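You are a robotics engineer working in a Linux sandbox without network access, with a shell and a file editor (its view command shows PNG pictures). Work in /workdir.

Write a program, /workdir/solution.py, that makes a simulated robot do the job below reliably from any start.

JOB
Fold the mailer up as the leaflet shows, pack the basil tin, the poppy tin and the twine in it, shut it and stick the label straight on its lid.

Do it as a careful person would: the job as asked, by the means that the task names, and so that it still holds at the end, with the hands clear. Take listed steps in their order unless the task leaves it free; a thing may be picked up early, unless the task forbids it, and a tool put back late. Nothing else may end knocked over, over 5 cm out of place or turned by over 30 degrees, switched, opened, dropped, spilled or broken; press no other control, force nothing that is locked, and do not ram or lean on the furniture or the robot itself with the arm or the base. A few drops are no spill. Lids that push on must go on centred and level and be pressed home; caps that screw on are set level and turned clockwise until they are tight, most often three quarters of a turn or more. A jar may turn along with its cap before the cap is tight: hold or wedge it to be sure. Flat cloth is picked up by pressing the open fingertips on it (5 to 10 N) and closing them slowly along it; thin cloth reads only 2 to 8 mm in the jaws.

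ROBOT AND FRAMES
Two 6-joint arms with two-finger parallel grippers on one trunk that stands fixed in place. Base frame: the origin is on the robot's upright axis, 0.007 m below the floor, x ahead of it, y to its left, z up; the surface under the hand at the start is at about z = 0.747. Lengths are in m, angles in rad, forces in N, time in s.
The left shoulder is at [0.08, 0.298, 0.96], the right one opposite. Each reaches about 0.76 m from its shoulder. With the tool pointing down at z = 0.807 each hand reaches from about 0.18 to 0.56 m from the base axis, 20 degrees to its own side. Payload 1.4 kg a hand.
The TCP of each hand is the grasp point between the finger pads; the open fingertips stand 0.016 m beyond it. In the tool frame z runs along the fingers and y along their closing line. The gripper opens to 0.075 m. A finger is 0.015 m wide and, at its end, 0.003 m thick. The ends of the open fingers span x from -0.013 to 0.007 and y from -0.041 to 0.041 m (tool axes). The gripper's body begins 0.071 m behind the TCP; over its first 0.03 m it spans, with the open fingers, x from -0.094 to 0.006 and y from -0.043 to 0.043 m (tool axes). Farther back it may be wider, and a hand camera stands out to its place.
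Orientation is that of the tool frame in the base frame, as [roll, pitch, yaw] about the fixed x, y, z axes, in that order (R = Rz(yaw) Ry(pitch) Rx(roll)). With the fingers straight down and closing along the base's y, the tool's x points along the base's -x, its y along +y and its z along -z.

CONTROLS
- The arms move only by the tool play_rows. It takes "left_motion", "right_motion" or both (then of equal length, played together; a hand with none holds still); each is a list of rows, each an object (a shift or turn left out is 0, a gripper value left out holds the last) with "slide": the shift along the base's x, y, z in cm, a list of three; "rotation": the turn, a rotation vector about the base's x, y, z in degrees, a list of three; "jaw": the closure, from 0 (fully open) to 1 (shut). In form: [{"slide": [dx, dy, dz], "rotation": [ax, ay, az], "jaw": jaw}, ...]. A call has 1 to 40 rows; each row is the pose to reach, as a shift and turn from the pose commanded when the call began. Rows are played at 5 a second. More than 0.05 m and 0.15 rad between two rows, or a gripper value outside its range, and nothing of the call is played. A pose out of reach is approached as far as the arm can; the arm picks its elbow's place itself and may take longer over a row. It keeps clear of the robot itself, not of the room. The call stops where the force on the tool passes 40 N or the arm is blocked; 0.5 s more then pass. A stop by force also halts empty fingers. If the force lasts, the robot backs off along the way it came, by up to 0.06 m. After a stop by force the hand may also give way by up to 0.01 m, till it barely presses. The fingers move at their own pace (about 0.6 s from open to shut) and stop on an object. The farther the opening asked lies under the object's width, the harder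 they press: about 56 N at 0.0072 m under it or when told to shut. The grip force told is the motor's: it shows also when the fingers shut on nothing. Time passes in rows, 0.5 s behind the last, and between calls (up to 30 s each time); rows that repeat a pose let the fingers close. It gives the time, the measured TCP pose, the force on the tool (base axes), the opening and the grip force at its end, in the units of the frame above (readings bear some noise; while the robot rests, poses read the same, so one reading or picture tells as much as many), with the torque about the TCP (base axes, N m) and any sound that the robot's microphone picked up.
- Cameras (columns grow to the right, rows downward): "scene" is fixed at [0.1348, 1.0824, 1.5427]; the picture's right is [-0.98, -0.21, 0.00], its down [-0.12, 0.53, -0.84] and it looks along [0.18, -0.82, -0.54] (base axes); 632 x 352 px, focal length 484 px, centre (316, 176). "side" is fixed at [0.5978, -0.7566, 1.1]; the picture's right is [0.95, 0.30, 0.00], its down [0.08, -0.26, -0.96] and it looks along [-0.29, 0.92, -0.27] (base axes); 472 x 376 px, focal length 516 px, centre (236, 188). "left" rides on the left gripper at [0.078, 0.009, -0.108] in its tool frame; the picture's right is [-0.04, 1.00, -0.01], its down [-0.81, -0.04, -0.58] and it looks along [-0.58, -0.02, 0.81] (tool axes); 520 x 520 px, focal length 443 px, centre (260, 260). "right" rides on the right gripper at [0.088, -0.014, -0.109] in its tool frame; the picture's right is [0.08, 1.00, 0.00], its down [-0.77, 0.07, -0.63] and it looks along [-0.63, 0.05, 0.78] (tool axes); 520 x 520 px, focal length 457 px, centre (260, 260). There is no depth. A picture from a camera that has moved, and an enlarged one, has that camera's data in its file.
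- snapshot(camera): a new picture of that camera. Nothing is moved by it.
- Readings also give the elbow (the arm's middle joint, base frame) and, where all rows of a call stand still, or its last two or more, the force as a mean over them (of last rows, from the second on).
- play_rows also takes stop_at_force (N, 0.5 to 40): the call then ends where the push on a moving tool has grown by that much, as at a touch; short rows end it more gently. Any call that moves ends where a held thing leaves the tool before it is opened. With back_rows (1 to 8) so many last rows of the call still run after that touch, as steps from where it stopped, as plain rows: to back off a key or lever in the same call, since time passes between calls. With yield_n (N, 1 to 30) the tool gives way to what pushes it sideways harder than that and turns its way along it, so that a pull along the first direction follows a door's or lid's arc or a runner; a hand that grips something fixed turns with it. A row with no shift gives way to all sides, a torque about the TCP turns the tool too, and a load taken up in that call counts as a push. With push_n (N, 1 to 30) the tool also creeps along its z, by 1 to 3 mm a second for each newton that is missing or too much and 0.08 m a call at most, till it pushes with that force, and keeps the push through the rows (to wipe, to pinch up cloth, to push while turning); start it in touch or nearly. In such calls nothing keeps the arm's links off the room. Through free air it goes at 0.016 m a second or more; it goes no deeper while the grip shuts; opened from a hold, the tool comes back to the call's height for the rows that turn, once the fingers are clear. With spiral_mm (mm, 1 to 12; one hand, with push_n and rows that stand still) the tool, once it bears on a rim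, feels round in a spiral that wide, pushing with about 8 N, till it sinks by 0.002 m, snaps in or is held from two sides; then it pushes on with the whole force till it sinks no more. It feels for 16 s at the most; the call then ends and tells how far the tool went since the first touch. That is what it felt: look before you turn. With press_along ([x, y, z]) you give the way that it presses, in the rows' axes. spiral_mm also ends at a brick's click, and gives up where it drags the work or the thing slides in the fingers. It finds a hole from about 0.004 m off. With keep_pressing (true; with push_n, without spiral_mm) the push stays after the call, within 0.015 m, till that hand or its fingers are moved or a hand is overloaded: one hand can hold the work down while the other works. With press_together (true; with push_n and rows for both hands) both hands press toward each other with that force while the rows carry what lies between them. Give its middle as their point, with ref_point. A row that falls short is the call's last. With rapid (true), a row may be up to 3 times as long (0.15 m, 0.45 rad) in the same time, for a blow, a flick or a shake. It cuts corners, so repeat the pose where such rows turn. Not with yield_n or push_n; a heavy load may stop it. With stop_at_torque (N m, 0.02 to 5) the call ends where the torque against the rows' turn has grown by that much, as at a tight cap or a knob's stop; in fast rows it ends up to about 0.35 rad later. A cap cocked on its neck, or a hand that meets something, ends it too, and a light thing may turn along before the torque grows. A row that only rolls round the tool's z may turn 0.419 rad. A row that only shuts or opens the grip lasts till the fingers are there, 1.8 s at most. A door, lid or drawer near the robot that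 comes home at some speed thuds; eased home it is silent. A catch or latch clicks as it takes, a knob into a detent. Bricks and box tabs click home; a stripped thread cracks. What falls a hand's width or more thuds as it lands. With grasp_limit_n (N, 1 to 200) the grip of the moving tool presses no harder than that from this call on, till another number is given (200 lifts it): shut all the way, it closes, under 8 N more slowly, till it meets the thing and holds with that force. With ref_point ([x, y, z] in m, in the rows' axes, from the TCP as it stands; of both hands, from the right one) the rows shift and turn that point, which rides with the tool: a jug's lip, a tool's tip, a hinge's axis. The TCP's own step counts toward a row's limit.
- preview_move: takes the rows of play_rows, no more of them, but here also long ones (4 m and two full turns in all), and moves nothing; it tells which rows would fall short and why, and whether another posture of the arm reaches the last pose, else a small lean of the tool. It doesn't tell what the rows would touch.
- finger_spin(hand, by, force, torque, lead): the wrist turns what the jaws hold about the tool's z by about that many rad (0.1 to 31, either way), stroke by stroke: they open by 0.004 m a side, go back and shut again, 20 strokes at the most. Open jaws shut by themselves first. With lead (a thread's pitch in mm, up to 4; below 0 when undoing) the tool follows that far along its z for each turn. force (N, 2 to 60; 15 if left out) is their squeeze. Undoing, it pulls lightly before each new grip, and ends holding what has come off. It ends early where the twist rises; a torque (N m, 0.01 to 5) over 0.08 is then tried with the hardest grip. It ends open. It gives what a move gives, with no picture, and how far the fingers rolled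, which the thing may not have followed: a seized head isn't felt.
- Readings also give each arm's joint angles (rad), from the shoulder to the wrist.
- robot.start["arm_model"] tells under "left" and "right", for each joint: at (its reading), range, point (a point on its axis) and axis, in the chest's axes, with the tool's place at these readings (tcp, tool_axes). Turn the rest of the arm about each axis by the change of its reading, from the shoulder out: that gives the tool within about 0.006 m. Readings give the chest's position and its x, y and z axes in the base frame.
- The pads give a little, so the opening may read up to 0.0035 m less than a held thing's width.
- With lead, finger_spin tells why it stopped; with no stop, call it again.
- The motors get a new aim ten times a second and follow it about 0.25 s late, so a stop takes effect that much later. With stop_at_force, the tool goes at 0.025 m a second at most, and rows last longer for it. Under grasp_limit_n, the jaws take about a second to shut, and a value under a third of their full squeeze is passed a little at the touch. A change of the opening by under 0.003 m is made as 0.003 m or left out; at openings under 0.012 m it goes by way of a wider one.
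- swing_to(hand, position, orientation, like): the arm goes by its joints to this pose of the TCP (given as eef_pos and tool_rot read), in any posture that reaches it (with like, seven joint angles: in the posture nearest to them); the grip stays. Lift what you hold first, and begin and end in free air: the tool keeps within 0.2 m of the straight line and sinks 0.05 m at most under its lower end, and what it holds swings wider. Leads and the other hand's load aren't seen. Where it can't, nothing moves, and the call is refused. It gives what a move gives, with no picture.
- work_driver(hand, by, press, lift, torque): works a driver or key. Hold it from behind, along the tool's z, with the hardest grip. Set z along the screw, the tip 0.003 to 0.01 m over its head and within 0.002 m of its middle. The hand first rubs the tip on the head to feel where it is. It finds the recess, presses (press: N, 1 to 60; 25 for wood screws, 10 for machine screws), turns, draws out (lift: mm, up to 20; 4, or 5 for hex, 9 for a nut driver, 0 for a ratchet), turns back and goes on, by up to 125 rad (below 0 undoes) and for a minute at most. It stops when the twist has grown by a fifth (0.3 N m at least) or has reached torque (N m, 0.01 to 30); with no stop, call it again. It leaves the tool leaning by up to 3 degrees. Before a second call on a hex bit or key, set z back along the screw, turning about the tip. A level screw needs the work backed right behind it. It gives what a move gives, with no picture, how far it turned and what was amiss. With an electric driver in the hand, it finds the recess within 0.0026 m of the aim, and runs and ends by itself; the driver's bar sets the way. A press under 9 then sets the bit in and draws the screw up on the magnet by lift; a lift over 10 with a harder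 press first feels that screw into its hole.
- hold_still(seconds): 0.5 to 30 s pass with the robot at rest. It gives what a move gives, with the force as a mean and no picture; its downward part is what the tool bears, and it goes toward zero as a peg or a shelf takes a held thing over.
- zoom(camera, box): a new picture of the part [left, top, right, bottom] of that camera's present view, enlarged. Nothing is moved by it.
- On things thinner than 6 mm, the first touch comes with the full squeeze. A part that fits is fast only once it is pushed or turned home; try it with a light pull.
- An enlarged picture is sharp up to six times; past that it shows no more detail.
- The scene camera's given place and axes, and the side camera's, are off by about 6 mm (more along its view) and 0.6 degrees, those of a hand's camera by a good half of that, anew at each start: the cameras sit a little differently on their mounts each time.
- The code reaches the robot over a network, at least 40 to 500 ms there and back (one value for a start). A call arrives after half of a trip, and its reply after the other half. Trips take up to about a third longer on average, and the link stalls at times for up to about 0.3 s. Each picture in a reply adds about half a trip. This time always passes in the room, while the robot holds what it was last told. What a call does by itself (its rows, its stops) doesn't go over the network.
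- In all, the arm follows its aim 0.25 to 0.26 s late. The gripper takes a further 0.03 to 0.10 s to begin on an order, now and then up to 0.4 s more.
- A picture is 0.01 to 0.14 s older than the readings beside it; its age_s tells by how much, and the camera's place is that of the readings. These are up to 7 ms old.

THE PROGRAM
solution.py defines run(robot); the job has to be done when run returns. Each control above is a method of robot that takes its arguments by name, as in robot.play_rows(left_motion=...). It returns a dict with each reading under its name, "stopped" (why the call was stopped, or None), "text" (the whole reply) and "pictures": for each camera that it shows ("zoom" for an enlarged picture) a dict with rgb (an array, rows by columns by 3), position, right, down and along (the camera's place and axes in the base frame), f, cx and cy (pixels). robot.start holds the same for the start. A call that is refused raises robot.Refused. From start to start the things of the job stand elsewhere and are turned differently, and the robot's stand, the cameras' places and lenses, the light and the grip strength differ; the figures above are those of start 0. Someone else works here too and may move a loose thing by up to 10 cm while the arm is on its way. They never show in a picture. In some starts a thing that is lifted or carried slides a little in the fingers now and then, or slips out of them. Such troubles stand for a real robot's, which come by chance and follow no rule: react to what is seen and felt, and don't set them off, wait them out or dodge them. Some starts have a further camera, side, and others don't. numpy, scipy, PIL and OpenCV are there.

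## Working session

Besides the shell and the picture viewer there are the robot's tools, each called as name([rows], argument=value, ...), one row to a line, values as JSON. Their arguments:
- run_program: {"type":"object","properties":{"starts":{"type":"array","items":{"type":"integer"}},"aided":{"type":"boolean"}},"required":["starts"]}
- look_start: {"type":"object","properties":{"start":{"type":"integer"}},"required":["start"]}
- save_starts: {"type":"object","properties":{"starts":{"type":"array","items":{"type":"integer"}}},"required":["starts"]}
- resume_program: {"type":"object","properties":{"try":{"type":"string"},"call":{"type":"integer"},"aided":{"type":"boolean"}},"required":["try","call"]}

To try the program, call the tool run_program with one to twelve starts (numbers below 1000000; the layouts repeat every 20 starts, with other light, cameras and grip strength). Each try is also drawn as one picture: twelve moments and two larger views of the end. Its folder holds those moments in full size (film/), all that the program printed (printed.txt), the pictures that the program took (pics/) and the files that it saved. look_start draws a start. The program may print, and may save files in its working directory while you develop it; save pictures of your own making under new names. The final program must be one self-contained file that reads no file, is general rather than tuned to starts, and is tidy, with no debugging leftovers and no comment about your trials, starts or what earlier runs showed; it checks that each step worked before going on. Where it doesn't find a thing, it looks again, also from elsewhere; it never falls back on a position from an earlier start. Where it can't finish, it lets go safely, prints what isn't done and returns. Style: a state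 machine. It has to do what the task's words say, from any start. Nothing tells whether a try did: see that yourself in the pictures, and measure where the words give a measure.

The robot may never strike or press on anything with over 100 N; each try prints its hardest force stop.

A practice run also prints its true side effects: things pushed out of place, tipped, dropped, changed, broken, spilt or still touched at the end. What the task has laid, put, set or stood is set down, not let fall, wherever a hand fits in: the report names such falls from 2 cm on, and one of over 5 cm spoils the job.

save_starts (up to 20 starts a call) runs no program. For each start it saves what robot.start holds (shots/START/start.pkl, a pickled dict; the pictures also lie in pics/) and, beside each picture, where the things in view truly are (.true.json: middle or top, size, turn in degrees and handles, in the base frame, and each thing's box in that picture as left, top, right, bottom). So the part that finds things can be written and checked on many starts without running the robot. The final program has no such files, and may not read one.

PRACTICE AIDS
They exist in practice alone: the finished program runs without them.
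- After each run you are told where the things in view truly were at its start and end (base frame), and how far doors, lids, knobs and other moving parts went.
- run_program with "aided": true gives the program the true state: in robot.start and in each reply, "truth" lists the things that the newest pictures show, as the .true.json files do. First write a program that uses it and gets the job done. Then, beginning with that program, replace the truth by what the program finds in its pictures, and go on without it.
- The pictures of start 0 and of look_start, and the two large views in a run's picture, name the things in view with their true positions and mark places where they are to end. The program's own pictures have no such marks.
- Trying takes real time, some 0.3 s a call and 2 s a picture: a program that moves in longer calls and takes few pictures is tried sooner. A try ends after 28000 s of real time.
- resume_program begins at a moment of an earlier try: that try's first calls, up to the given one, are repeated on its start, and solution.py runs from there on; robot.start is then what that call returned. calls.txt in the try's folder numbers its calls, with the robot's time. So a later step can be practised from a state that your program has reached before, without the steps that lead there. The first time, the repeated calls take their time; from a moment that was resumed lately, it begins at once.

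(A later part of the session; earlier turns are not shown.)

run_program(starts=[352,353,354,355,356,357,358,359,340,341,342,343])

```text
start 352: the program ran to its end; ended at 1609 s after 830 calls; force stops 0; side effects: none; picture: runs/118_start352/film.png
truly, at the start (base frame, m): mailer middle [0.28, -0.038, 0.741], turned -94.0 degrees; basil tin middle [0.48, 0.194, 0.748], turned -18.0 degrees; mailer inside top [0.284, -0.038, 0.742], turned -94.0 degrees; poppy tin middle [0.599, 0.181, 0.748], turned -43.0 degrees; twine middle [0.672, 0.34, 0.749], turned -25.0 degrees; label middle [0.513, -0.249, 0.814], turned -114.0 degrees; mailer back wall middle [0.361, -0.044, 0.741], turned to -0.0 degrees (shut 90.0, open 0.0); mailer right back ear middle [0.351, -0.167, 0.741], turned to 0.0 degrees (shut 90.0, open 0.0); mailer right outer wall middle [0.27, -0.169, 0.741], turned to -0.0 degrees (shut 90.0, open 0.0); mailer lid middle [0.441, -0.05, 0.741], turned to -0.0 degrees (shut 90.0, open 0.0); mailer front wall middle [0.199, -0.032, 0.741], turned to -0.0 degrees (shut 90.0, open 0.0); mailer right wall top middle [0.268, -0.199, 0.741], turned to 0.0 degrees (shut 90.0, open 0.0); mailer right lid wing middle [0.434, -0.161, 0.741], turned to 0.0 degrees (shut 90.0, open 0.0); mailer left back ear middle [0.368, 0.079, 0.741], turned to 0.0 degrees (shut 90.0, open 0.0); mailer right front ear middle [0.191, -0.155, 0.741], turned to -0.0 degrees (shut 90.0, open 0.0); mailer left outer wall middle [0.289, 0.093, 0.741], turned to -0.0 degrees (shut 90.0, open 0.0)
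truly, at the end (base frame, m): mailer middle [0.389, -0.029, 0.741], turned -89.0 degrees; basil tin middle [0.399, -0.075, 0.751], turned -36.0 degrees; mailer inside top [0.393, -0.029, 0.742], turned -89.0 degrees; poppy tin middle [0.399, 0.017, 0.751], turned -44.0 degrees; twine middle [0.372, -0.029, 0.752], turned -23.0 degrees; label middle [0.389, -0.049, 0.795], turned -89.0 degrees; mailer right wall top middle [0.391, -0.129, 0.796], turned to 80.7 degrees (shut 90.0, open 0.0); mailer right front ear middle [0.36, -0.13, 0.767], turned to 89.5 degrees (shut 90.0, open 0.0); mailer right outer wall middle [0.391, -0.133, 0.768], turned to 89.6 degrees (shut 90.0, open 0.0); mailer right inner wall middle [0.391, -0.126, 0.77], turned to 98.4 degrees (shut 90.0, open 0.0); mailer right lid wing middle [0.391, -0.12, 0.774], turned to 93.2 degrees (shut 90.0, open 0.0); label feeder middle [0.55, -0.265, 0.777], turned -114.0 degrees; mailer right back ear middle [0.421, -0.129, 0.766], turned to 89.5 degrees (shut 90.0, open 0.0); mailer left wall top middle [0.387, 0.071, 0.796], turned to 80.5 degrees (shut 90.0, open 0.0); mailer left front ear middle [0.356, 0.07, 0.767], turned to 89.5 degrees (shut 90.0, open 0.0); mailer left outer wall middle [0.387, 0.074, 0.768], turned to 89.6 degrees (shut 90.0, open 0.0)
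truly, parts that move: mailer back wall turns from 90 (shut) to 0 (open) degrees: -0 at the start, -0 to 91.4 on the way, 91.1 at the end; mailer right back ear turns from 90 (shut) to 0 (open) degrees: 0 at the start, -2.7 to 156 on the way, 89.5 at the end; mailer right outer wall turns from 90 (shut) to 0 (open) degrees: -0 at the start, -0 to 90.4 on the way, 89.6 at the end; mailer lid turns from 90 (shut) to 0 (open) degrees: -0 at the start, -3.1 to 91.4 on the way, 91.2 at the end; mailer front wall turns from 90 (shut) to 0 (open) degrees: -0 at the start, -0 to 161.2 on the way, 89.3 at the end; mailer right wall top turns from 90 (shut) to 0 (open) degrees: 0 at the start, -0.3 to 99.2 on the way, 80.7 at the end; mailer right lid wing turns from 90 (shut) to 0 (open) degrees: 0 at the start, 0 to 172 on the way, 93.2 at the end; mailer left back ear turns from 90 (shut) to 0 (open) degrees: 0 at the start, -2.7 to 156.3 on the way, 89.5 at the end
Trouble in packing the twine: the twine has moved
Trouble in folding the lid's right wing in: the fingers missed the right wing
The label lies 2 mm and 0 degrees from its place.

start 353: the program ran to its end; ended at 1490 s after 754 calls; force stops 0; side effects: none; picture: runs/118_start353/film.png
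truly, at the start (base frame, m): mailer middle [0.29, -0.156, 0.741], turned -113.0 degrees; basil tin middle [0.364, 0.215, 0.748], turned 39.0 degrees; mailer inside top [0.293, -0.157, 0.742], turned -113.0 degrees; poppy tin middle [0.584, 0.275, 0.748], turned 104.0 degrees; twine middle [0.55, 0.153, 0.75], turned 116.0 degrees; label middle [0.545, -0.483, 0.814], turned -95.0 degrees; mailer back wall middle [0.364, -0.188, 0.741], turned to -0.0 degrees (shut 90.0, open 0.0); mailer lid middle [0.438, -0.22, 0.741], turned to -0.0 degrees (shut 90.0, open 0.0); mailer right back ear middle [0.314, -0.301, 0.741], turned to 0.0 degrees (shut 90.0, open 0.0); mailer right outer wall middle [0.237, -0.276, 0.741], turned to -0.0 degrees (shut 90.0, open 0.0); mailer right lid wing middle [0.394, -0.323, 0.741], turned to 0.0 degrees (shut 90.0, open 0.0); mailer left back ear middle [0.412, -0.074, 0.741], turned to 0.0 degrees (shut 90.0, open 0.0); mailer front wall middle [0.215, -0.124, 0.741], turned to -0.0 degrees (shut 90.0, open 0.0); mailer right wall top middle [0.225, -0.304, 0.741], turned to 0.0 degrees (shut 90.0, open 0.0); mailer left lid wing middle [0.483, -0.118, 0.741], turned to 0.0 degrees (shut 90.0, open 0.0); mailer left outer wall middle [0.342, -0.036, 0.741], turned to -0.0 degrees (shut 90.0, open 0.0)
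truly, at the end (base frame, m): mailer middle [0.381, -0.018, 0.741], turned -85.0 degrees; basil tin middle [0.4, -0.066, 0.751], turned 28.0 degrees; mailer inside top [0.385, -0.018, 0.742], turned -85.0 degrees; poppy tin middle [0.395, 0.034, 0.751], turned 107.0 degrees; twine middle [0.374, -0.019, 0.753], turned 117.0 degrees; label middle [0.384, -0.037, 0.795], turned -86.0 degrees; mailer right wall top middle [0.39, -0.118, 0.796], turned to 80.7 degrees (shut 90.0, open 0.0); mailer right front ear middle [0.36, -0.121, 0.767], turned to 89.5 degrees (shut 90.0, open 0.0); mailer right outer wall middle [0.391, -0.121, 0.768], turned to 89.6 degrees (shut 90.0, open 0.0); mailer right inner wall middle [0.39, -0.114, 0.77], turned to 98.4 degrees (shut 90.0, open 0.0); mailer right lid wing middle [0.39, -0.109, 0.773], turned to 93.0 degrees (shut 90.0, open 0.0); label feeder middle [0.586, -0.486, 0.777], turned -95.0 degrees; mailer left wall top middle [0.372, 0.082, 0.795], turned to 93.5 degrees (shut 90.0, open 0.0); mailer right back ear middle [0.42, -0.115, 0.766], turned to 89.5 degrees (shut 90.0, open 0.0); mailer left front ear middle [0.342, 0.079, 0.767], turned to 89.5 degrees (shut 90.0, open 0.0); mailer left outer wall middle [0.372, 0.085, 0.768], turned to 89.5 degrees (shut 90.0, open 0.0)
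truly, parts that move: mailer back wall turns from 90 (shut) to 0 (open) degrees: -0 at the start, -0 to 91.4 on the way, 91.2 at the end; mailer lid turns from 90 (shut) to 0 (open) degrees: -0 at the start, -2.7 to 91.5 on the way, 91.3 at the end; mailer right back ear turns from 90 (shut) to 0 (open) degrees: 0 at the start, -2.3 to 152 on the way, 89.5 at the end; mailer right outer wall turns from 90 (shut) to 0 (open) degrees: -0 at the start, -0 to 90.4 on the way, 89.6 at the end; mailer right lid wing turns from 90 (shut) to 0 (open) degrees: 0 at the start, 0 to 172 on the way, 93 at the end; mailer left back ear turns from 90 (shut) to 0 (open) degrees: 0 at the start, -8.7 to 154.3 on the way, 89.5 at the end; mailer front wall turns from 90 (shut) to 0 (open) degrees: -0 at the start, -0 to 161 on the way, 89.3 at the end; mailer right wall top turns from 90 (shut) to 0 (open) degrees: 0 at the start, -0.3 to 99.5 on the way, 80.7 at the end
The label lies 2 mm and 1 degrees from its place.

start 354: the program ran to its end; ended at 1698 s after 850 calls; force stops 0; side effects: none; picture: runs/118_start354/film.png
truly, at the start (base frame, m): mailer middle [0.384, 0.048, 0.733], turned -81.0 degrees; basil tin middle [0.427, 0.345, 0.74], turned -116.0 degrees; mailer inside top [0.388, 0.049, 0.734], turned -81.0 degrees; poppy tin middle [0.471, 0.236, 0.74], turned 139.0 degrees; twine middle [0.628, 0.292, 0.741], turned 84.0 degrees; label middle [0.534, -0.232, 0.806], turned -71.0 degrees; label feeder middle [0.572, -0.219, 0.769], turned -71.0 degrees; mailer right inner wall middle [0.413, -0.142, 0.733], turned to 0.0 degrees (shut 90.0, open 0.0); mailer left inner wall middle [0.354, 0.238, 0.733], turned to 0.0 degrees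 (shut 90.0, open 0.0); mailer right wall top middle [0.409, -0.112, 0.733], turned to 0.0 degrees (shut 90.0, open 0.0); mailer left wall top middle [0.358, 0.208, 0.733], turned to 0.0 degrees (shut 90.0, open 0.0); mailer right front ear middle [0.324, -0.086, 0.733], turned to -0.0 degrees (shut 90.0, open 0.0); mailer right outer wall middle [0.404, -0.081, 0.733], turned to -0.0 degrees (shut 90.0, open 0.0)
truly, at the end (base frame, m): mailer middle [0.395, -0.001, 0.733], turned -89.0 degrees; basil tin middle [0.413, -0.049, 0.743], turned -135.0 degrees; mailer inside top [0.399, -0.001, 0.734], turned -89.0 degrees; poppy tin middle [0.406, 0.047, 0.743], turned -129.0 degrees; twine middle [0.384, -0.001, 0.744], turned 85.0 degrees; label middle [0.395, -0.021, 0.787], turned -88.0 degrees; mailer left wall top middle [0.393, 0.099, 0.789], turned to 80.4 degrees (shut 90.0, open 0.0); mailer left front ear middle [0.362, 0.098, 0.759], turned to 89.5 degrees (shut 90.0, open 0.0); mailer left outer wall middle [0.393, 0.102, 0.761], turned to 89.6 degrees (shut 90.0, open 0.0); mailer right wall top middle [0.396, -0.102, 0.788], turned to 81.0 degrees (shut 90.0, open 0.0); mailer left inner wall middle [0.393, 0.095, 0.762], turned to 98.7 degrees (shut 90.0, open 0.0); mailer right front ear middle [0.366, -0.102, 0.759], turned to 89.5 degrees (shut 90.0, open 0.0); mailer left lid wing middle [0.393, 0.087, 0.766], turned to 101.4 degrees (shut 90.0, open 0.0); mailer right outer wall middle [0.397, -0.105, 0.761], turned to 89.6 degrees (shut 90.0, open 0.0); mailer left back ear middle [0.422, 0.099, 0.759], turned to 89.5 degrees (shut 90.0, open 0.0); mailer right inner wall middle [0.396, -0.098, 0.762], turned to 98.1 degrees (shut 90.0, open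 0.0)
truly, parts that move: mailer right inner wall turns from 90 (shut) to 0 (open) degrees: 0 at the start, 0 to 109.8 on the way, 98.1 at the end; mailer left inner wall turns from 90 (shut) to 0 (open) degrees: 0 at the start, 0 to 105.5 on the way, 98.7 at the end; mailer right wall top turns from 90 (shut) to 0 (open) degrees: 0 at the start, -0.4 to 99.5 on the way, 81 at the end; mailer left wall top turns from 90 (shut) to 0 (open) degrees: 0 at the start, -0.1 to 95.4 on the way, 80.4 at the end; mailer right front ear turns from 90 (shut) to 0 (open) degrees: -0 at the start, -76.5 to 145.4 on the way, 89.5 at the end; mailer right outer wall turns from 90 (shut) to 0 (open) degrees: -0 at the start, -0.1 to 90.5 on the way, 89.6 at the end; mailer left front ear turns from 90 (shut) to 0 (open) degrees: -0 at the start, -76.5 to 146.7 on the way, 89.5 at the end; mailer left outer wall turns from 90 (shut) to 0 (open) degrees: -0 at the start, -0 to 92.3 on the way, 89.6 at the end
The label lies 2 mm and 1 degrees from its place.

start 355: the program ran to its end; ended at 1540 s after 773 calls; force stops 0; side effects: none; picture: runs/118_start355/film.png
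truly, at the start (base frame, m): mailer middle [0.3, 0.015, 0.736], turned -69.0 degrees; basil tin middle [0.363, 0.41, 0.743], turned 96.0 degrees; mailer inside top [0.303, 0.016, 0.738], turned -69.0 degrees; poppy tin middle [0.622, 0.295, 0.743], turned -142.0 degrees; twine middle [0.519, 0.22, 0.745], turned -155.0 degrees; label middle [0.516, -0.175, 0.81], turned -102.0 degrees; mailer front wall middle [0.224, -0.014, 0.736], turned to -0.0 degrees (shut 90.0, open 0.0); mailer right front ear middle [0.268, -0.129, 0.736], turned to -0.0 degrees (shut 90.0, open 0.0); mailer right outer wall middle [0.346, -0.108, 0.736], turned to -0.0 degrees (shut 90.0, open 0.0); mailer back wall middle [0.376, 0.044, 0.736], turned to -0.0 degrees (shut 90.0, open 0.0); mailer left front ear middle [0.181, 0.102, 0.736], turned to -0.0 degrees (shut 90.0, open 0.0); mailer right wall top middle [0.357, -0.137, 0.736], turned to 0.0 degrees (shut 90.0, open 0.0); mailer left outer wall middle [0.253, 0.137, 0.736], turned to -0.0 degrees (shut 90.0, open 0.0); mailer right back ear middle [0.418, -0.072, 0.736], turned to 0.0 degrees (shut 90.0, open 0.0); mailer right inner wall middle [0.368, -0.165, 0.736], turned to 0.0 degrees (shut 90.0, open 0.0); mailer left inner wall middle [0.231, 0.194, 0.736], turned to 0.0 degrees (shut 90.0, open 0.0)
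truly, at the end (base frame, m): mailer middle [0.387, 0.02, 0.736], turned -88.0 degrees; basil tin middle [0.399, -0.028, 0.746], turned 82.0 degrees; mailer inside top [0.391, 0.02, 0.738], turned -88.0 degrees; poppy tin middle [0.398, 0.065, 0.746], turned -139.0 degrees; twine middle [0.378, 0.019, 0.748], turned 171.0 degrees; label middle [0.39, -0.001, 0.791], turned -88.0 degrees; mailer left wall top middle [0.383, 0.12, 0.792], turned to 79.7 degrees (shut 90.0, open 0.0); mailer left front ear middle [0.352, 0.119, 0.763], turned to 89.5 degrees (shut 90.0, open 0.0); mailer left outer wall middle [0.383, 0.123, 0.764], turned to 89.6 degrees (shut 90.0, open 0.0); mailer left inner wall middle [0.383, 0.116, 0.765], turned to 99.4 degrees (shut 90.0, open 0.0); mailer left lid wing middle [0.384, 0.107, 0.769], turned to 103.2 degrees (shut 90.0, open 0.0); mailer left back ear middle [0.413, 0.121, 0.762], turned to 89.5 degrees (shut 90.0, open 0.0); mailer right wall top middle [0.39, -0.08, 0.792], turned to 80.4 degrees (shut 90.0, open 0.0); mailer right front ear middle [0.359, -0.081, 0.763], turned to 89.5 degrees (shut 90.0, open 0.0); mailer right outer wall middle [0.39, -0.083, 0.764], turned to 89.6 degrees (shut 90.0, open 0.0); mailer right inner wall middle [0.39, -0.076, 0.765], turned to 98.8 degrees (shut 90.0, open 0.0)
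truly, parts that move: mailer front wall turns from 90 (shut) to 0 (open) degrees: -0 at the start, -0 to 160.4 on the way, 89.2 at the end; mailer right front ear turns from 90 (shut) to 0 (open) degrees: -0 at the start, -75.7 to 143.3 on the way, 89.5 at the end; mailer right outer wall turns from 90 (shut) to 0 (open) degrees: -0 at the start, -0 to 90.5 on the way, 89.6 at the end; mailer back wall turns from 90 (shut) to 0 (open) degrees: -0 at the start, -0 to 91.4 on the way, 91.2 at the end; mailer left front ear turns from 90 (shut) to 0 (open) degrees: -0 at the start, -75.7 to 143.9 on the way, 89.5 at the end; mailer right wall top turns from 90 (shut) to 0 (open) degrees: 0 at the start, -0.3 to 99 on the way, 80.4 at the end; mailer left outer wall turns from 90 (shut) to 0 (open) degrees: -0 at the start, -0.1 to 92.4 on the way, 89.6 at the end; mailer right back ear turns from 90 (shut) to 0 (open) degrees: 0 at the start, -3.2 to 153.8 on the way, 89.5 at the end
The label lies 4 mm and 0 degrees from its place.

start 356: the program ran to its end; ended at 1879 s after 817 calls; force stops 0; side effects: none; picture: runs/118_start356/film.png
truly, at the start (base frame, m): mailer middle [0.346, 0.18, 0.742], turned -94.0 degrees; basil tin middle [0.514, 0.418, 0.749], turned -172.0 degrees; mailer inside top [0.35, 0.18, 0.743], turned -94.0 degrees; poppy tin middle [0.342, 0.429, 0.749], turned -162.0 degrees; twine middle [0.35, 0.486, 0.751], turned -178.0 degrees; label middle [0.477, -0.143, 0.816], turned -106.0 degrees; mailer right front ear middle [0.257, 0.063, 0.742], turned to -0.0 degrees (shut 90.0, open 0.0); mailer left inner wall middle [0.36, 0.372, 0.742], turned to 0.0 degrees (shut 90.0, open 0.0); mailer right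 wall top middle [0.334, 0.019, 0.742], turned to 0.0 degrees (shut 90.0, open 0.0); mailer right inner wall middle [0.332, -0.011, 0.742], turned to 0.0 degrees (shut 90.0, open 0.0); mailer left wall top middle [0.358, 0.342, 0.742], turned to 0.0 degrees (shut 90.0, open 0.0); mailer right outer wall middle [0.336, 0.05, 0.742], turned to -0.0 degrees (shut 90.0, open 0.0); mailer left outer wall middle [0.355, 0.311, 0.742], turned to -0.0 degrees (shut 90.0, open 0.0); mailer left front ear middle [0.275, 0.309, 0.742], turned to -0.0 degrees (shut 90.0, open 0.0); mailer right back ear middle [0.417, 0.051, 0.742], turned to 0.0 degrees (shut 90.0, open 0.0); mailer left back ear middle [0.435, 0.298, 0.742], turned to 0.0 degrees (shut 90.0, open 0.0)
truly, at the end (base frame, m): mailer middle [0.399, 0.095, 0.742], turned -89.0 degrees; basil tin middle [0.411, 0.048, 0.752], turned -171.0 degrees; mailer inside top [0.403, 0.095, 0.743], turned -89.0 degrees; poppy tin middle [0.408, 0.141, 0.752], turned 109.0 degrees; twine middle [0.385, 0.094, 0.754], turned -172.0 degrees; label middle [0.399, 0.078, 0.796], turned -89.0 degrees; mailer left wall top middle [0.397, 0.195, 0.797], turned to 82.9 degrees (shut 90.0, open 0.0); mailer left front ear middle [0.367, 0.194, 0.768], turned to 89.5 degrees (shut 90.0, open 0.0); mailer left outer wall middle [0.397, 0.198, 0.77], turned to 89.5 degrees (shut 90.0, open 0.0); mailer left inner wall middle [0.397, 0.191, 0.771], turned to 96.3 degrees (shut 90.0, open 0.0); mailer left lid wing middle [0.398, 0.182, 0.775], turned to 103.3 degrees (shut 90.0, open 0.0); mailer left back ear middle [0.427, 0.195, 0.768], turned to 89.5 degrees (shut 90.0, open 0.0); mailer front wall middle [0.345, 0.094, 0.769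], turned to 89.3 degrees (shut 90.0, open 0.0); mailer tuck flap middle [0.348, 0.094, 0.768], turned to 88.2 degrees (shut 90.0, open 0.0); mailer lid middle [0.4, 0.095, 0.795], turned to 91.3 degrees (shut 90.0, open 0.0); label feeder middle [0.516, -0.154, 0.778], turned -106.0 degrees
truly, parts that move: mailer right front ear turns from 90 (shut) to 0 (open) degrees: -0 at the start, -74.1 to 145.4 on the way, 89.5 at the end; mailer left inner wall turns from 90 (shut) to 0 (open) degrees: 0 at the start, 0 to 110.1 on the way, 96.3 at the end; mailer right wall top turns from 90 (shut) to 0 (open) degrees: 0 at the start, -0.3 to 98.9 on the way, 81.4 at the end; mailer right inner wall turns from 90 (shut) to 0 (open) degrees: 0 at the start, -0.1 to 109.5 on the way, 97.8 at the end; mailer left wall top turns from 90 (shut) to 0 (open) degrees: 0 at the start, -0.1 to 97.6 on the way, 82.9 at the end; mailer right outer wall turns from 90 (shut) to 0 (open) degrees: -0 at the start, -0.1 to 90.5 on the way, 89.6 at the end; mailer left outer wall turns from 90 (shut) to 0 (open) degrees: -0 at the start, -0.3 to 92.2 on the way, 89.5 at the end; mailer left front ear turns from 90 (shut) to 0 (open) degrees: -0 at the start, -74.1 to 152.4 on the way, 89.5 at the end
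Trouble in making room beside the blank: the twine has moved
The label lies 4 mm and 0 degrees from its place.

start 357: the program ran to its end; ended at 1585 s after 768 calls; force stops 0; side effects: none; picture: runs/118_start357/film.png
truly, at the start (base frame, m): mailer middle [0.401, -0.01, 0.748], turned -109.0 degrees; basil tin middle [0.497, 0.281, 0.756], turned -75.0 degrees; mailer inside top [0.405, -0.011, 0.749], turned -109.0 degrees; poppy tin middle [0.445, 0.327, 0.756], turned -100.0 degrees; twine middle [0.657, 0.223, 0.757], turned 59.0 degrees; label middle [0.535, -0.274, 0.821], turned -63.0 degrees; mailer right front ear middle [0.284, -0.1, 0.748], turned to -0.0 degrees (shut 90.0, open 0.0); mailer right outer wall middle [0.358, -0.133, 0.748], turned to -0.0 degrees (shut 90.0, open 0.0); mailer front wall middle [0.324, 0.017, 0.748], turned to -0.0 degrees (shut 90.0, open 0.0); mailer right wall top middle [0.347, -0.162, 0.748], turned to 0.0 degrees (shut 90.0, open 0.0); mailer right inner wall middle [0.337, -0.191, 0.748], turned to 0.0 degrees (shut 90.0, open 0.0); mailer right back ear middle [0.436, -0.153, 0.748], turned to 0.0 degrees (shut 90.0, open 0.0); mailer back wall middle [0.478, -0.037, 0.748], turned to -0.0 degrees (shut 90.0, open 0.0); mailer left front ear middle [0.366, 0.133, 0.748], turned to -0.0 degrees (shut 90.0, open 0.0); mailer left outer wall middle [0.444, 0.114, 0.748], turned to -0.0 degrees (shut 90.0, open 0.0); mailer right lid wing middle [0.517, -0.169, 0.748], turned to 0.0 degrees (shut 90.0, open 0.0)
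truly, at the end (base frame, m): mailer middle [0.385, -0.012, 0.748], turned -91.0 degrees; basil tin middle [0.399, -0.058, 0.759], turned -93.0 degrees; mailer inside top [0.389, -0.012, 0.749], turned -91.0 degrees; poppy tin middle [0.401, 0.033, 0.759], turned -100.0 degrees; twine middle [0.375, -0.014, 0.76], turned 58.0 degrees; label middle [0.387, -0.034, 0.803], turned -91.0 degrees; mailer right wall top middle [0.384, -0.112, 0.803], turned to 80.5 degrees (shut 90.0, open 0.0); mailer right front ear middle [0.353, -0.112, 0.774], turned to 89.5 degrees (shut 90.0, open 0.0); mailer right outer wall middle [0.384, -0.116, 0.775], turned to 89.6 degrees (shut 90.0, open 0.0); mailer right inner wall middle [0.384, -0.109, 0.777], turned to 98.7 degrees (shut 90.0, open 0.0); mailer right lid wing middle [0.384, -0.103, 0.781], turned to 94.9 degrees (shut 90.0, open 0.0); mailer right back ear middle [0.413, -0.113, 0.773], turned to 89.5 degrees (shut 90.0, open 0.0); mailer left wall top middle [0.387, 0.088, 0.803], turned to 80.4 degrees (shut 90.0, open 0.0); label feeder middle [0.571, -0.256, 0.784], turned -63.0 degrees; mailer left front ear middle [0.356, 0.088, 0.774], turned to 89.5 degrees (shut 90.0, open 0.0); mailer left outer wall middle [0.387, 0.091, 0.775], turned to 89.6 degrees (shut 90.0, open 0.0)
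truly, parts that move: mailer right front ear turns from 90 (shut) to 0 (open) degrees: -0 at the start, -75.9 to 146.6 on the way, 89.5 at the end; mailer right outer wall turns from 90 (shut) to 0 (open) degrees: -0 at the start, -0 to 90.5 on the way, 89.6 at the end; mailer front wall turns from 90 (shut) to 0 (open) degrees: -0 at the start, -0 to 160.3 on the way, 89.3 at the end; mailer right wall top turns from 90 (shut) to 0 (open) degrees: 0 at the start, -0.4 to 99.5 on the way, 80.5 at the end; mailer right inner wall turns from 90 (shut) to 0 (open) degrees: 0 at the start, 0 to 109.3 on the way, 98.7 at the end; mailer right back ear turns from 90 (shut) to 0 (open) degrees: 0 at the start, -3.3 to 149.9 on the way, 89.5 at the end; mailer back wall turns from 90 (shut) to 0 (open) degrees: -0 at the start, -0 to 91.4 on the way, 91.2 at the end; mailer left front ear turns from 90 (shut) to 0 (open) degrees: -0 at the start, -75.9 to 150.1 on the way, 89.5 at the end
The label lies 2 mm and 0 degrees from its place.

start 358: the program ran to its end; ended at 1603 s after 787 calls; force stops 0; side effects: none; picture: runs/118_start358/film.png
truly, at the start (base frame, m): mailer middle [0.336, -0.006, 0.745], turned -105.0 degrees; basil tin middle [0.616, 0.108, 0.752], turned 25.0 degrees; mailer inside top [0.34, -0.007, 0.746], turned -105.0 degrees; poppy tin middle [0.483, 0.222, 0.752], turned 69.0 degrees; twine middle [0.652, 0.164, 0.753], turned -14.0 degrees; label middle [0.52, -0.342, 0.819], turned -91.0 degrees; mailer right outer wall middle [0.302, -0.133, 0.745], turned to -0.0 degrees (shut 90.0, open 0.0); mailer right wall top middle [0.295, -0.163, 0.745], turned to 0.0 degrees (shut 90.0, open 0.0); mailer right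 inner wall middle [0.287, -0.192, 0.745], turned to 0.0 degrees (shut 90.0, open 0.0); mailer right back ear middle [0.382, -0.146, 0.745], turned to 0.0 degrees (shut 90.0, open 0.0); mailer right front ear middle [0.227, -0.105, 0.745], turned to -0.0 degrees (shut 90.0, open 0.0); mailer back wall middle [0.415, -0.027, 0.745], turned to -0.0 degrees (shut 90.0, open 0.0); mailer front wall middle [0.257, 0.014, 0.745], turned to -0.0 degrees (shut 90.0, open 0.0); mailer right lid wing middle [0.464, -0.156, 0.745], turned to 0.0 degrees (shut 90.0, open 0.0); mailer lid middle [0.492, -0.048, 0.745], turned to -0.0 degrees (shut 90.0, open 0.0); mailer left outer wall middle [0.369, 0.12, 0.745], turned to -0.0 degrees (shut 90.0, open 0.0)
truly, at the end (base frame, m): mailer middle [0.381, -0.001, 0.745], turned -88.0 degrees; basil tin middle [0.393, -0.048, 0.755], turned 27.0 degrees; mailer inside top [0.385, 0.0, 0.746], turned -88.0 degrees; poppy tin middle [0.385, 0.046, 0.755], turned -9.0 degrees; twine middle [0.359, -0.002, 0.756], turned -26.0 degrees; label middle [0.382, -0.021, 0.8], turned -88.0 degrees; mailer right wall top middle [0.384, -0.101, 0.801], turned to 80.6 degrees (shut 90.0, open 0.0); label feeder middle [0.56, -0.342, 0.781], turned -91.0 degrees; mailer right front ear middle [0.354, -0.102, 0.771], turned to 89.5 degrees (shut 90.0, open 0.0); mailer right outer wall middle [0.384, -0.104, 0.773], turned to 89.6 degrees (shut 90.0, open 0.0); mailer right inner wall middle [0.384, -0.097, 0.774], turned to 98.6 degrees (shut 90.0, open 0.0); mailer right lid wing middle [0.384, -0.092, 0.778], turned to 92.6 degrees (shut 90.0, open 0.0); mailer left wall top middle [0.378, 0.1, 0.801], turned to 80.5 degrees (shut 90.0,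 open 0.0); mailer right back ear middle [0.414, -0.1, 0.771], turned to 89.5 degrees (shut 90.0, open 0.0); mailer left front ear middle [0.347, 0.098, 0.771], turned to 89.5 degrees (shut 90.0, open 0.0); mailer left outer wall middle [0.378, 0.103, 0.773], turned to 89.6 degrees (shut 90.0, open 0.0)
truly, parts that move: mailer right outer wall turns from 90 (shut) to 0 (open) degrees: -0 at the start, -0.1 to 90.5 on the way, 89.6 at the end; mailer right wall top turns from 90 (shut) to 0 (open) degrees: 0 at the start, -0.3 to 99.1 on the way, 80.6 at the end; mailer right inner wall turns from 90 (shut) to 0 (open) degrees: 0 at the start, 0 to 100.3 on the way, 98.6 at the end; mailer right back ear turns from 90 (shut) to 0 (open) degrees: 0 at the start, -3.2 to 153.5 on the way, 89.5 at the end; mailer right front ear turns from 90 (shut) to 0 (open) degrees: -0 at the start, -77.4 to 143.2 on the way, 89.5 at the end; mailer back wall turns from 90 (shut) to 0 (open) degrees: -0 at the start, -0 to 91.4 on the way, 91.1 at the end; mailer front wall turns from 90 (shut) to 0 (open) degrees: -0 at the start, -0 to 160.8 on the way, 89.4 at the end; mailer right lid wing turns from 90 (shut) to 0 (open) degrees: 0 at the start, 0 to 172 on the way, 92.6 at the end
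Trouble in making room beside the blank: a move was stopped: stopped in row 1 (left hand): the held thing left the tool; the commanded pose is now the measured one
The label lies 2 mm and 1 degrees from its place.

start 359: the program ran to its end; ended at 1570 s after 813 calls; force stops 0; side effects: none; picture: runs/118_start359/film.png
truly, at the start (base frame, m): mailer middle [0.303, -0.035, 0.744], turned -81.0 degrees; basil tin middle [0.541, 0.153, 0.751], turned -123.0 degrees; mailer inside top [0.307, -0.035, 0.746], turned -81.0 degrees; poppy tin middle [0.426, 0.274, 0.751], turned -94.0 degrees; twine middle [0.466, 0.162, 0.753], turned 57.0 degrees; label middle [0.311, -0.448, 0.818], turned -65.0 degrees; mailer right outer wall middle [0.323, -0.165, 0.744], turned to -0.0 degrees (shut 90.0, open 0.0); mailer right wall top middle [0.327, -0.196, 0.744], turned to 0.0 degrees (shut 90.0, open 0.0); mailer right back ear middle [0.401, -0.146, 0.744], turned to 0.0 degrees (shut 90.0, open 0.0); mailer right inner wall middle [0.332, -0.225, 0.744], turned to 0.0 degrees (shut 90.0, open 0.0); mailer right front ear middle [0.242, -0.17, 0.744], turned to -0.0 degrees (shut 90.0, open 0.0); mailer right lid wing middle [0.48, -0.122, 0.744], turned to 0.0 degrees (shut 90.0, open 0.0); mailer back wall middle [0.384, -0.023, 0.744], turned to -0.0 degrees (shut 90.0, open 0.0); mailer front wall middle [0.223, -0.048, 0.744], turned to -0.0 degrees (shut 90.0, open 0.0); mailer lid middle [0.463, -0.011, 0.744], turned to -0.0 degrees (shut 90.0, open 0.0); label feeder middle [0.348, -0.432, 0.78], turned -65.0 degrees
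truly, at the end (base frame, m): mailer middle [0.379, -0.002, 0.744], turned -87.0 degrees; basil tin middle [0.394, -0.046, 0.754], turned -121.0 degrees; mailer inside top [0.383, -0.002, 0.746], turned -87.0 degrees; poppy tin middle [0.39, 0.049, 0.754], turned -92.0 degrees; twine middle [0.367, -0.001, 0.756], turned 11.0 degrees; label middle [0.378, -0.026, 0.799], turned -86.0 degrees; label feeder middle [0.348, -0.432, 0.78], turned -65.0 degrees; mailer right wall top middle [0.385, -0.102, 0.8], turned to 80.8 degrees (shut 90.0, open 0.0); mailer right front ear middle [0.354, -0.104, 0.771], turned to 89.5 degrees (shut 90.0, open 0.0); mailer right outer wall middle [0.385, -0.105, 0.772], turned to 89.6 degrees (shut 90.0, open 0.0); mailer right inner wall middle [0.385, -0.098, 0.773], turned to 98.4 degrees (shut 90.0, open 0.0); mailer right lid wing middle [0.385, -0.092, 0.777], turned to 94.4 degrees (shut 90.0, open 0.0); mailer right back ear middle [0.415, -0.1, 0.77], turned to 89.5 degrees (shut 90.0, open 0.0); mailer left wall top middle [0.373, 0.098, 0.8], turned to 82.4 degrees (shut 90.0, open 0.0); mailer left front ear middle [0.342, 0.096, 0.771], turned to 89.5 degrees (shut 90.0, open 0.0); mailer left outer wall middle [0.373, 0.101, 0.772], turned to 89.5 degrees (shut 90.0, open 0.0)
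truly, parts that move: mailer right outer wall turns from 90 (shut) to 0 (open) degrees: -0 at the start, -0 to 90.5 on the way, 89.6 at the end; mailer right wall top turns from 90 (shut) to 0 (open) degrees: 0 at the start, -0.3 to 98.9 on the way, 80.8 at the end; mailer right back ear turns from 90 (shut) to 0 (open) degrees: 0 at the start, -3.7 to 153.6 on the way, 89.5 at the end; mailer right inner wall turns from 90 (shut) to 0 (open) degrees: 0 at the start, 0 to 100 on the way, 98.4 at the end; mailer right front ear turns from 90 (shut) to 0 (open) degrees: -0 at the start, -76.9 to 148.4 on the way, 89.5 at the end; mailer right lid wing turns from 90 (shut) to 0 (open) degrees: 0 at the start, 0 to 172 on the way, 94.4 at the end; mailer back wall turns from 90 (shut) to 0 (open) degrees: -0 at the start, -0 to 91.4 on the way, 91.1 at the end; mailer front wall turns from 90 (shut) to 0 (open) degrees: -0 at the start, -0 to 160.7 on the way, 89.3 at the end
The label lies 7 mm and 0 degrees from its place.

start 340: the program ran to its end; ended at 1924 s after 881 calls; force stops 0; side effects: none; picture: runs/118_start340/film.png
truly, at the start (base frame, m): mailer middle [0.306, 0.013, 0.749], turned -95.0 degrees; basil tin middle [0.525, 0.293, 0.756], turned -100.0 degrees; mailer inside top [0.31, 0.013, 0.75], turned -95.0 degrees; poppy tin middle [0.252, 0.364, 0.756], turned 78.0 degrees; twine middle [0.325, 0.318, 0.757], turned 119.0 degrees; label middle [0.506, -0.265, 0.822], turned -91.0 degrees; mailer left inner wall middle [0.322, 0.205, 0.749], turned to 0.0 degrees (shut 90.0, open 0.0); mailer left wall top middle [0.319, 0.175, 0.749], turned to 0.0 degrees (shut 90.0, open 0.0); mailer front wall middle [0.225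, 0.02, 0.749], turned to -0.0 degrees (shut 90.0, open 0.0); mailer left outer wall middle [0.317, 0.144, 0.749], turned to -0.0 degrees (shut 90.0, open 0.0); mailer right front ear middle [0.217, -0.103, 0.749], turned to -0.0 degrees (shut 90.0, open 0.0); mailer right outer wall middle [0.296, -0.117, 0.749], turned to -0.0 degrees (shut 90.0, open 0.0); mailer back wall middle [0.388, 0.007, 0.749], turned to -0.0 degrees (shut 90.0, open 0.0); mailer left front ear middle [0.236, 0.143, 0.749], turned to -0.0 degrees (shut 90.0, open 0.0); mailer left back ear middle [0.396, 0.13, 0.749], turned to 0.0 degrees (shut 90.0, open 0.0); mailer right wall top middle [0.294, -0.148, 0.749], turned to 0.0 degrees (shut 90.0, open 0.0)
truly, at the end (base frame, m): mailer middle [0.399, 0.0, 0.749], turned -89.0 degrees; basil tin middle [0.41, -0.044, 0.759], turned -99.0 degrees; mailer inside top [0.403, 0.0, 0.75], turned -89.0 degrees; poppy tin middle [0.408, 0.052, 0.759], turned -8.0 degrees; twine middle [0.388, 0.001, 0.76], turned 120.0 degrees; label middle [0.399, -0.02, 0.803], turned -88.0 degrees; label feeder middle [0.546, -0.266, 0.785], turned -91.0 degrees; mailer right wall top middle [0.401, -0.1, 0.804], turned to 80.7 degrees (shut 90.0, open 0.0); mailer left wall top middle [0.396, 0.1, 0.804], turned to 80.4 degrees (shut 90.0, open 0.0); mailer right front ear middle [0.37, -0.101, 0.775], turned to 89.5 degrees (shut 90.0, open 0.0); mailer left front ear middle [0.366, 0.1, 0.775], turned to 89.5 degrees (shut 90.0, open 0.0); mailer right outer wall middle [0.401, -0.103, 0.776], turned to 89.6 degrees (shut 90.0, open 0.0); mailer left outer wall middle [0.396, 0.104, 0.776], turned to 89.6 degrees (shut 90.0, open 0.0); mailer right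 inner wall middle [0.401, -0.096, 0.778], turned to 98.5 degrees (shut 90.0, open 0.0); mailer left inner wall middle [0.396, 0.097, 0.778], turned to 98.7 degrees (shut 90.0, open 0.0); mailer right lid wing middle [0.401, -0.09, 0.782], turned to 94.4 degrees (shut 90.0, open 0.0)
truly, parts that move: mailer left inner wall turns from 90 (shut) to 0 (open) degrees: 0 at the start, 0 to 110.9 on the way, 98.7 at the end; mailer left wall top turns from 90 (shut) to 0 (open) degrees: 0 at the start, -0.1 to 98.5 on the way, 80.4 at the end; mailer front wall turns from 90 (shut) to 0 (open) degrees: -0 at the start, -0 to 160.4 on the way, 89.3 at the end; mailer left outer wall turns from 90 (shut) to 0 (open) degrees: -0 at the start, -0.1 to 91.6 on the way, 89.6 at the end; mailer right front ear turns from 90 (shut) to 0 (open) degrees: -0 at the start, -75.9 to 144.1 on the way, 89.5 at the end; mailer right outer wall turns from 90 (shut) to 0 (open) degrees: -0 at the start, -0 to 90.4 on the way, 89.6 at the end; mailer back wall turns from 90 (shut) to 0 (open) degrees: -0 at the start, -0 to 91.4 on the way, 91.1 at the end; mailer left front ear turns from 90 (shut) to 0 (open) degrees: -0 at the start, -75.9 to 148.4 on the way, 89.5 at the end
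Trouble in making room beside the blank: the basil tin has moved
The label lies 4 mm and 0 degrees from its place.

start 341: the program ran to its end; ended at 1697 s after 831 calls; force stops 0; side effects: none; picture: runs/118_start341/film.png
truly, at the start (base frame, m): mailer middle [0.393, 0.017, 0.745], turned -107.0 degrees; basil tin middle [0.491, 0.324, 0.753], turned 137.0 degrees; mailer inside top [0.397, 0.015, 0.746], turned -107.0 degrees; poppy tin middle [0.601, 0.297, 0.753], turned -107.0 degrees; twine middle [0.254, 0.337, 0.753], turned 67.0 degrees; label middle [0.474, -0.239, 0.818], turned -109.0 degrees; mailer right inner wall middle [0.336, -0.167, 0.745], turned to 0.0 degrees (shut 90.0, open 0.0); label feeder middle [0.512, -0.252, 0.781], turned -109.0 degrees; mailer right wall top middle [0.345, -0.138, 0.745], turned to 0.0 degrees (shut 90.0, open 0.0); mailer right outer wall middle [0.354, -0.109, 0.745], turned to -0.0 degrees (shut 90.0, open 0.0); mailer right back ear middle [0.433, -0.125, 0.745], turned to 0.0 degrees (shut 90.0, open 0.0); mailer right front ear middle [0.28, -0.078, 0.745], turned to -0.0 degrees (shut 90.0, open 0.0); mailer right lid wing middle [0.515, -0.138, 0.745], turned to 0.0 degrees (shut 90.0, open 0.0)
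truly, at the end (base frame, m): mailer middle [0.401, 0.002, 0.745], turned -88.0 degrees; basil tin middle [0.415, -0.044, 0.756], turned 122.0 degrees; mailer inside top [0.405, 0.002, 0.746], turned -88.0 degrees; poppy tin middle [0.412, 0.047, 0.756], turned -105.0 degrees; twine middle [0.391, 0.003, 0.756], turned -40.0 degrees; label middle [0.401, -0.018, 0.799], turned -88.0 degrees; label feeder middle [0.512, -0.252, 0.781], turned -109.0 degrees; mailer right wall top middle [0.404, -0.098, 0.8], turned to 80.7 degrees (shut 90.0, open 0.0); mailer right front ear middle [0.373, -0.099, 0.771], turned to 89.5 degrees (shut 90.0, open 0.0); mailer right outer wall middle [0.404, -0.102, 0.772], turned to 89.6 degrees (shut 90.0, open 0.0); mailer left wall top middle [0.398, 0.102, 0.8], turned to 93.3 degrees (shut 90.0, open 0.0); mailer right inner wall middle [0.404, -0.095, 0.774], turned to 98.5 degrees (shut 90.0, open 0.0); mailer left front ear middle [0.367, 0.101, 0.771], turned to 89.5 degrees (shut 90.0, open 0.0); mailer right lid wing middle [0.404, -0.089, 0.778], turned to 94.0 degrees (shut 90.0, open 0.0); mailer left outer wall middle [0.397, 0.105, 0.772], turned to 89.5 degrees (shut 90.0, open 0.0); mailer right back ear middle [0.434, -0.097, 0.77], turned to 89.5 degrees (shut 90.0, open 0.0)
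truly, parts that move: mailer right inner wall turns from 90 (shut) to 0 (open) degrees: 0 at the start, 0 to 109.9 on the way, 98.5 at the end; mailer right wall top turns from 90 (shut) to 0 (open) degrees: 0 at the start, -0.3 to 99.5 on the way, 80.7 at the end; mailer right outer wall turns from 90 (shut) to 0 (open) degrees: -0 at the start, -0 to 90.5 on the way, 89.6 at the end; mailer right back ear turns from 90 (shut) to 0 (open) degrees: 0 at the start, -3.3 to 152 on the way, 89.5 at the end; mailer right front ear turns from 90 (shut) to 0 (open) degrees: -0 at the start, -72.6 to 144.3 on the way, 89.5 at the end; mailer right lid wing turns from 90 (shut) to 0 (open) degrees: 0 at the start, 0 to 172 on the way, 94 at the end; mailer left front ear turns from 90 (shut) to 0 (open) degrees: -0 at the start, -72.6 to 148.9 on the way, 89.5 at the end; mailer left inner wall turns from 90 (shut) to 0 (open) degrees: 0 at the start, 0 to 105.2 on the way, 85.9 at the end
The label lies 2 mm and 0 degrees from its place.

start 342: the program ran to its end; ended at 1939 s after 905 calls; force stops 0; side effects: none; picture: runs/118_start342/film.png
truly, at the start (base frame, m): mailer middle [0.374, -0.075, 0.751], turned -109.0 degrees; basil tin middle [0.609, 0.255, 0.758], turned -157.0 degrees; mailer inside top [0.378, -0.077, 0.752], turned -109.0 degrees; poppy tin middle [0.466, 0.165, 0.758], turned -39.0 degrees; twine middle [0.56, 0.115, 0.759], turned -62.0 degrees; label middle [0.435, -0.329, 0.824], turned -97.0 degrees; mailer right front ear middle [0.257, -0.165, 0.751], turned to -0.0 degrees (shut 90.0, open 0.0); mailer right outer wall middle [0.33, -0.199, 0.751], turned to -0.0 degrees (shut 90.0, open 0.0); mailer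 right wall top middle [0.32, -0.228, 0.751], turned to 0.0 degrees (shut 90.0, open 0.0); mailer front wall middle [0.297, -0.048, 0.751], turned to -0.0 degrees (shut 90.0, open 0.0); mailer right inner wall middle [0.31, -0.256, 0.751], turned to 0.0 degrees (shut 90.0, open 0.0); mailer right back ear middle [0.408, -0.218, 0.751], turned to 0.0 degrees (shut 90.0, open 0.0); mailer back wall middle [0.451, -0.102, 0.751], turned to -0.0 degrees (shut 90.0, open 0.0); mailer right lid wing middle [0.489, -0.235, 0.751], turned to 0.0 degrees (shut 90.0, open 0.0); mailer left front ear middle [0.339, 0.068, 0.751], turned to -0.0 degrees (shut 90.0, open 0.0); mailer lid middle [0.526, -0.129, 0.751], turned to -0.0 degrees (shut 90.0, open 0.0)
truly, at the end (base frame, m): mailer middle [0.38, -0.013, 0.751], turned -88.0 degrees; basil tin middle [0.395, -0.061, 0.761], turned -125.0 degrees; mailer inside top [0.384, -0.013, 0.752], turned -88.0 degrees; poppy tin middle [0.396, 0.033, 0.761], turned -98.0 degrees; twine middle [0.371, -0.012, 0.762], turned -59.0 degrees; label middle [0.381, -0.031, 0.805], turned -88.0 degrees; label feeder middle [0.475, -0.334, 0.787], turned -97.0 degrees; mailer right wall top middle [0.384, -0.113, 0.807], turned to 79.8 degrees (shut 90.0, open 0.0); mailer right front ear middle [0.353, -0.114, 0.777], turned to 89.5 degrees (shut 90.0, open 0.0); mailer right outer wall middle [0.384, -0.117, 0.779], turned to 89.6 degrees (shut 90.0, open 0.0); mailer right inner wall middle [0.384, -0.11, 0.78], turned to 99.4 degrees (shut 90.0, open 0.0); mailer right lid wing middle [0.384, -0.103, 0.784], turned to 95.0 degrees (shut 90.0, open 0.0); mailer right back ear middle [0.414, -0.112, 0.777], turned to 89.5 degrees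 (shut 90.0, open 0.0); mailer left wall top middle [0.377, 0.087, 0.806], turned to 83.1 degrees (shut 90.0, open 0.0); mailer left front ear middle [0.346, 0.086, 0.777], turned to 89.5 degrees (shut 90.0, open 0.0); mailer left outer wall middle [0.376, 0.09, 0.779], turned to 89.5 degrees (shut 90.0, open 0.0)
truly, parts that move: mailer right front ear turns from 90 (shut) to 0 (open) degrees: -0 at the start, -76 to 145 on the way, 89.5 at the end; mailer right outer wall turns from 90 (shut) to 0 (open) degrees: -0 at the start, -0 to 90.5 on the way, 89.6 at the end; mailer right wall top turns from 90 (shut) to 0 (open) degrees: 0 at the start, -0.2 to 99.6 on the way, 79.8 at the end; mailer front wall turns from 90 (shut) to 0 (open) degrees: -0 at the start, -0 to 160.4 on the way, 89.2 at the end; mailer right inner wall turns from 90 (shut) to 0 (open) degrees: 0 at the start, 0 to 110.9 on the way, 99.4 at the end; mailer right back ear turns from 90 (shut) to 0 (open) degrees: 0 at the start, -3.2 to 154 on the way, 89.5 at the end; mailer back wall turns from 90 (shut) to 0 (open) degrees: -0 at the start, -0 to 91.4 on the way, 91.2 at the end; mailer right lid wing turns from 90 (shut) to 0 (open) degrees: 0 at the start, 0 to 172 on the way, 95 at the end
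The label lies 3 mm and 0 degrees from its place.

start 343: the program ran to its end; ended at 1515 s after 747 calls; force stops 0; side effects: none; picture: runs/118_start343/film.png
truly, at the start (base frame, m): mailer middle [0.465, -0.16, 0.736], turned -87.0 degrees; basil tin middle [0.578, 0.253, 0.744], turned -86.0 degrees; mailer inside top [0.469, -0.16, 0.737], turned -87.0 degrees; poppy tin middle [0.679, 0.151, 0.744], turned 71.0 degrees; twine middle [0.607, 0.117, 0.745], turned -59.0 degrees; label middle [0.678, -0.401, 0.809], turned -87.0 degrees; mailer front wall middle [0.384, -0.165, 0.736], turned to -0.0 degrees (shut 90.0, open 0.0); mailer right front ear middle [0.393, -0.288, 0.736], turned to -0.0 degrees (shut 90.0, open 0.0); mailer right outer wall middle [0.473, -0.291, 0.736], turned to -0.0 degrees (shut 90.0, open 0.0); mailer left front ear middle [0.378, -0.042, 0.736], turned to -0.0 degrees (shut 90.0, open 0.0); mailer right wall top middle [0.475, -0.322, 0.736], turned to 0.0 degrees (shut 90.0, open 0.0); mailer right inner wall middle [0.477, -0.352, 0.736], turned to 0.0 degrees (shut 90.0, open 0.0); mailer left outer wall middle [0.458, -0.03, 0.736], turned to -0.0 degrees (shut 90.0, open 0.0); mailer back wall middle [0.547, -0.155, 0.736], turned to -0.0 degrees (shut 90.0, open 0.0); mailer right back ear middle [0.553, -0.279, 0.736], turned to 0.0 degrees (shut 90.0, open 0.0); mailer left wall top middle [0.456, 0.001, 0.736], turned to 0.0 degrees (shut 90.0, open 0.0)
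truly, at the end (base frame, m): mailer middle [0.388, -0.025, 0.736], turned -85.0 degrees; basil tin middle [0.403, -0.07, 0.747], turned -67.0 degrees; mailer inside top [0.392, -0.025, 0.737], turned -85.0 degrees; poppy tin middle [0.396, 0.028, 0.747], turned 58.0 degrees; twine middle [0.375, -0.023, 0.748], turned -54.0 degrees; label middle [0.39, -0.046, 0.79], turned -85.0 degrees; mailer right wall top middle [0.397, -0.125, 0.791], turned to 80.4 degrees (shut 90.0, open 0.0); mailer right front ear middle [0.366, -0.128, 0.762], turned to 89.5 degrees (shut 90.0, open 0.0); mailer right outer wall middle [0.397, -0.129, 0.764], turned to 89.6 degrees (shut 90.0, open 0.0); mailer right inner wall middle [0.397, -0.121, 0.765], turned to 98.7 degrees (shut 90.0, open 0.0); mailer right lid wing middle [0.397, -0.116, 0.769], turned to 93.0 degrees (shut 90.0, open 0.0); mailer right back ear middle [0.427, -0.122, 0.761], turned to 89.5 degrees (shut 90.0, open 0.0); mailer left wall top middle [0.378, 0.074, 0.791], turned to 80.7 degrees (shut 90.0, open 0.0)
truly, parts that move: mailer front wall turns from 90 (shut) to 0 (open) degrees: -0 at the start, -0 to 161.2 on the way, 89.3 at the end; mailer right front ear turns from 90 (shut) to 0 (open) degrees: -0 at the start, -78.8 to 143.1 on the way, 89.5 at the end; mailer right outer wall turns from 90 (shut) to 0 (open) degrees: -0 at the start, -0 to 90.5 on the way, 89.6 at the end; mailer left front ear turns from 90 (shut) to 0 (open) degrees: -0 at the start, -78.8 to 147.4 on the way, 89.5 at the end; mailer right wall top turns from 90 (shut) to 0 (open) degrees: 0 at the start, -0.3 to 99 on the way, 80.4 at the end; mailer right inner wall turns from 90 (shut) to 0 (open) degrees: 0 at the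 start, 0 to 104.6 on the way, 98.7 at the end; mailer left outer wall turns from 90 (shut) to 0 (open) degrees: -0 at the start, -0.1 to 92 on the way, 89.6 at the end; mailer back wall turns from 90 (shut) to 0 (open) degrees: -0 at the start, -0 to 91.4 on the way, 91.1 at the end
The label lies 3 mm and 0 degrees from its place.
```

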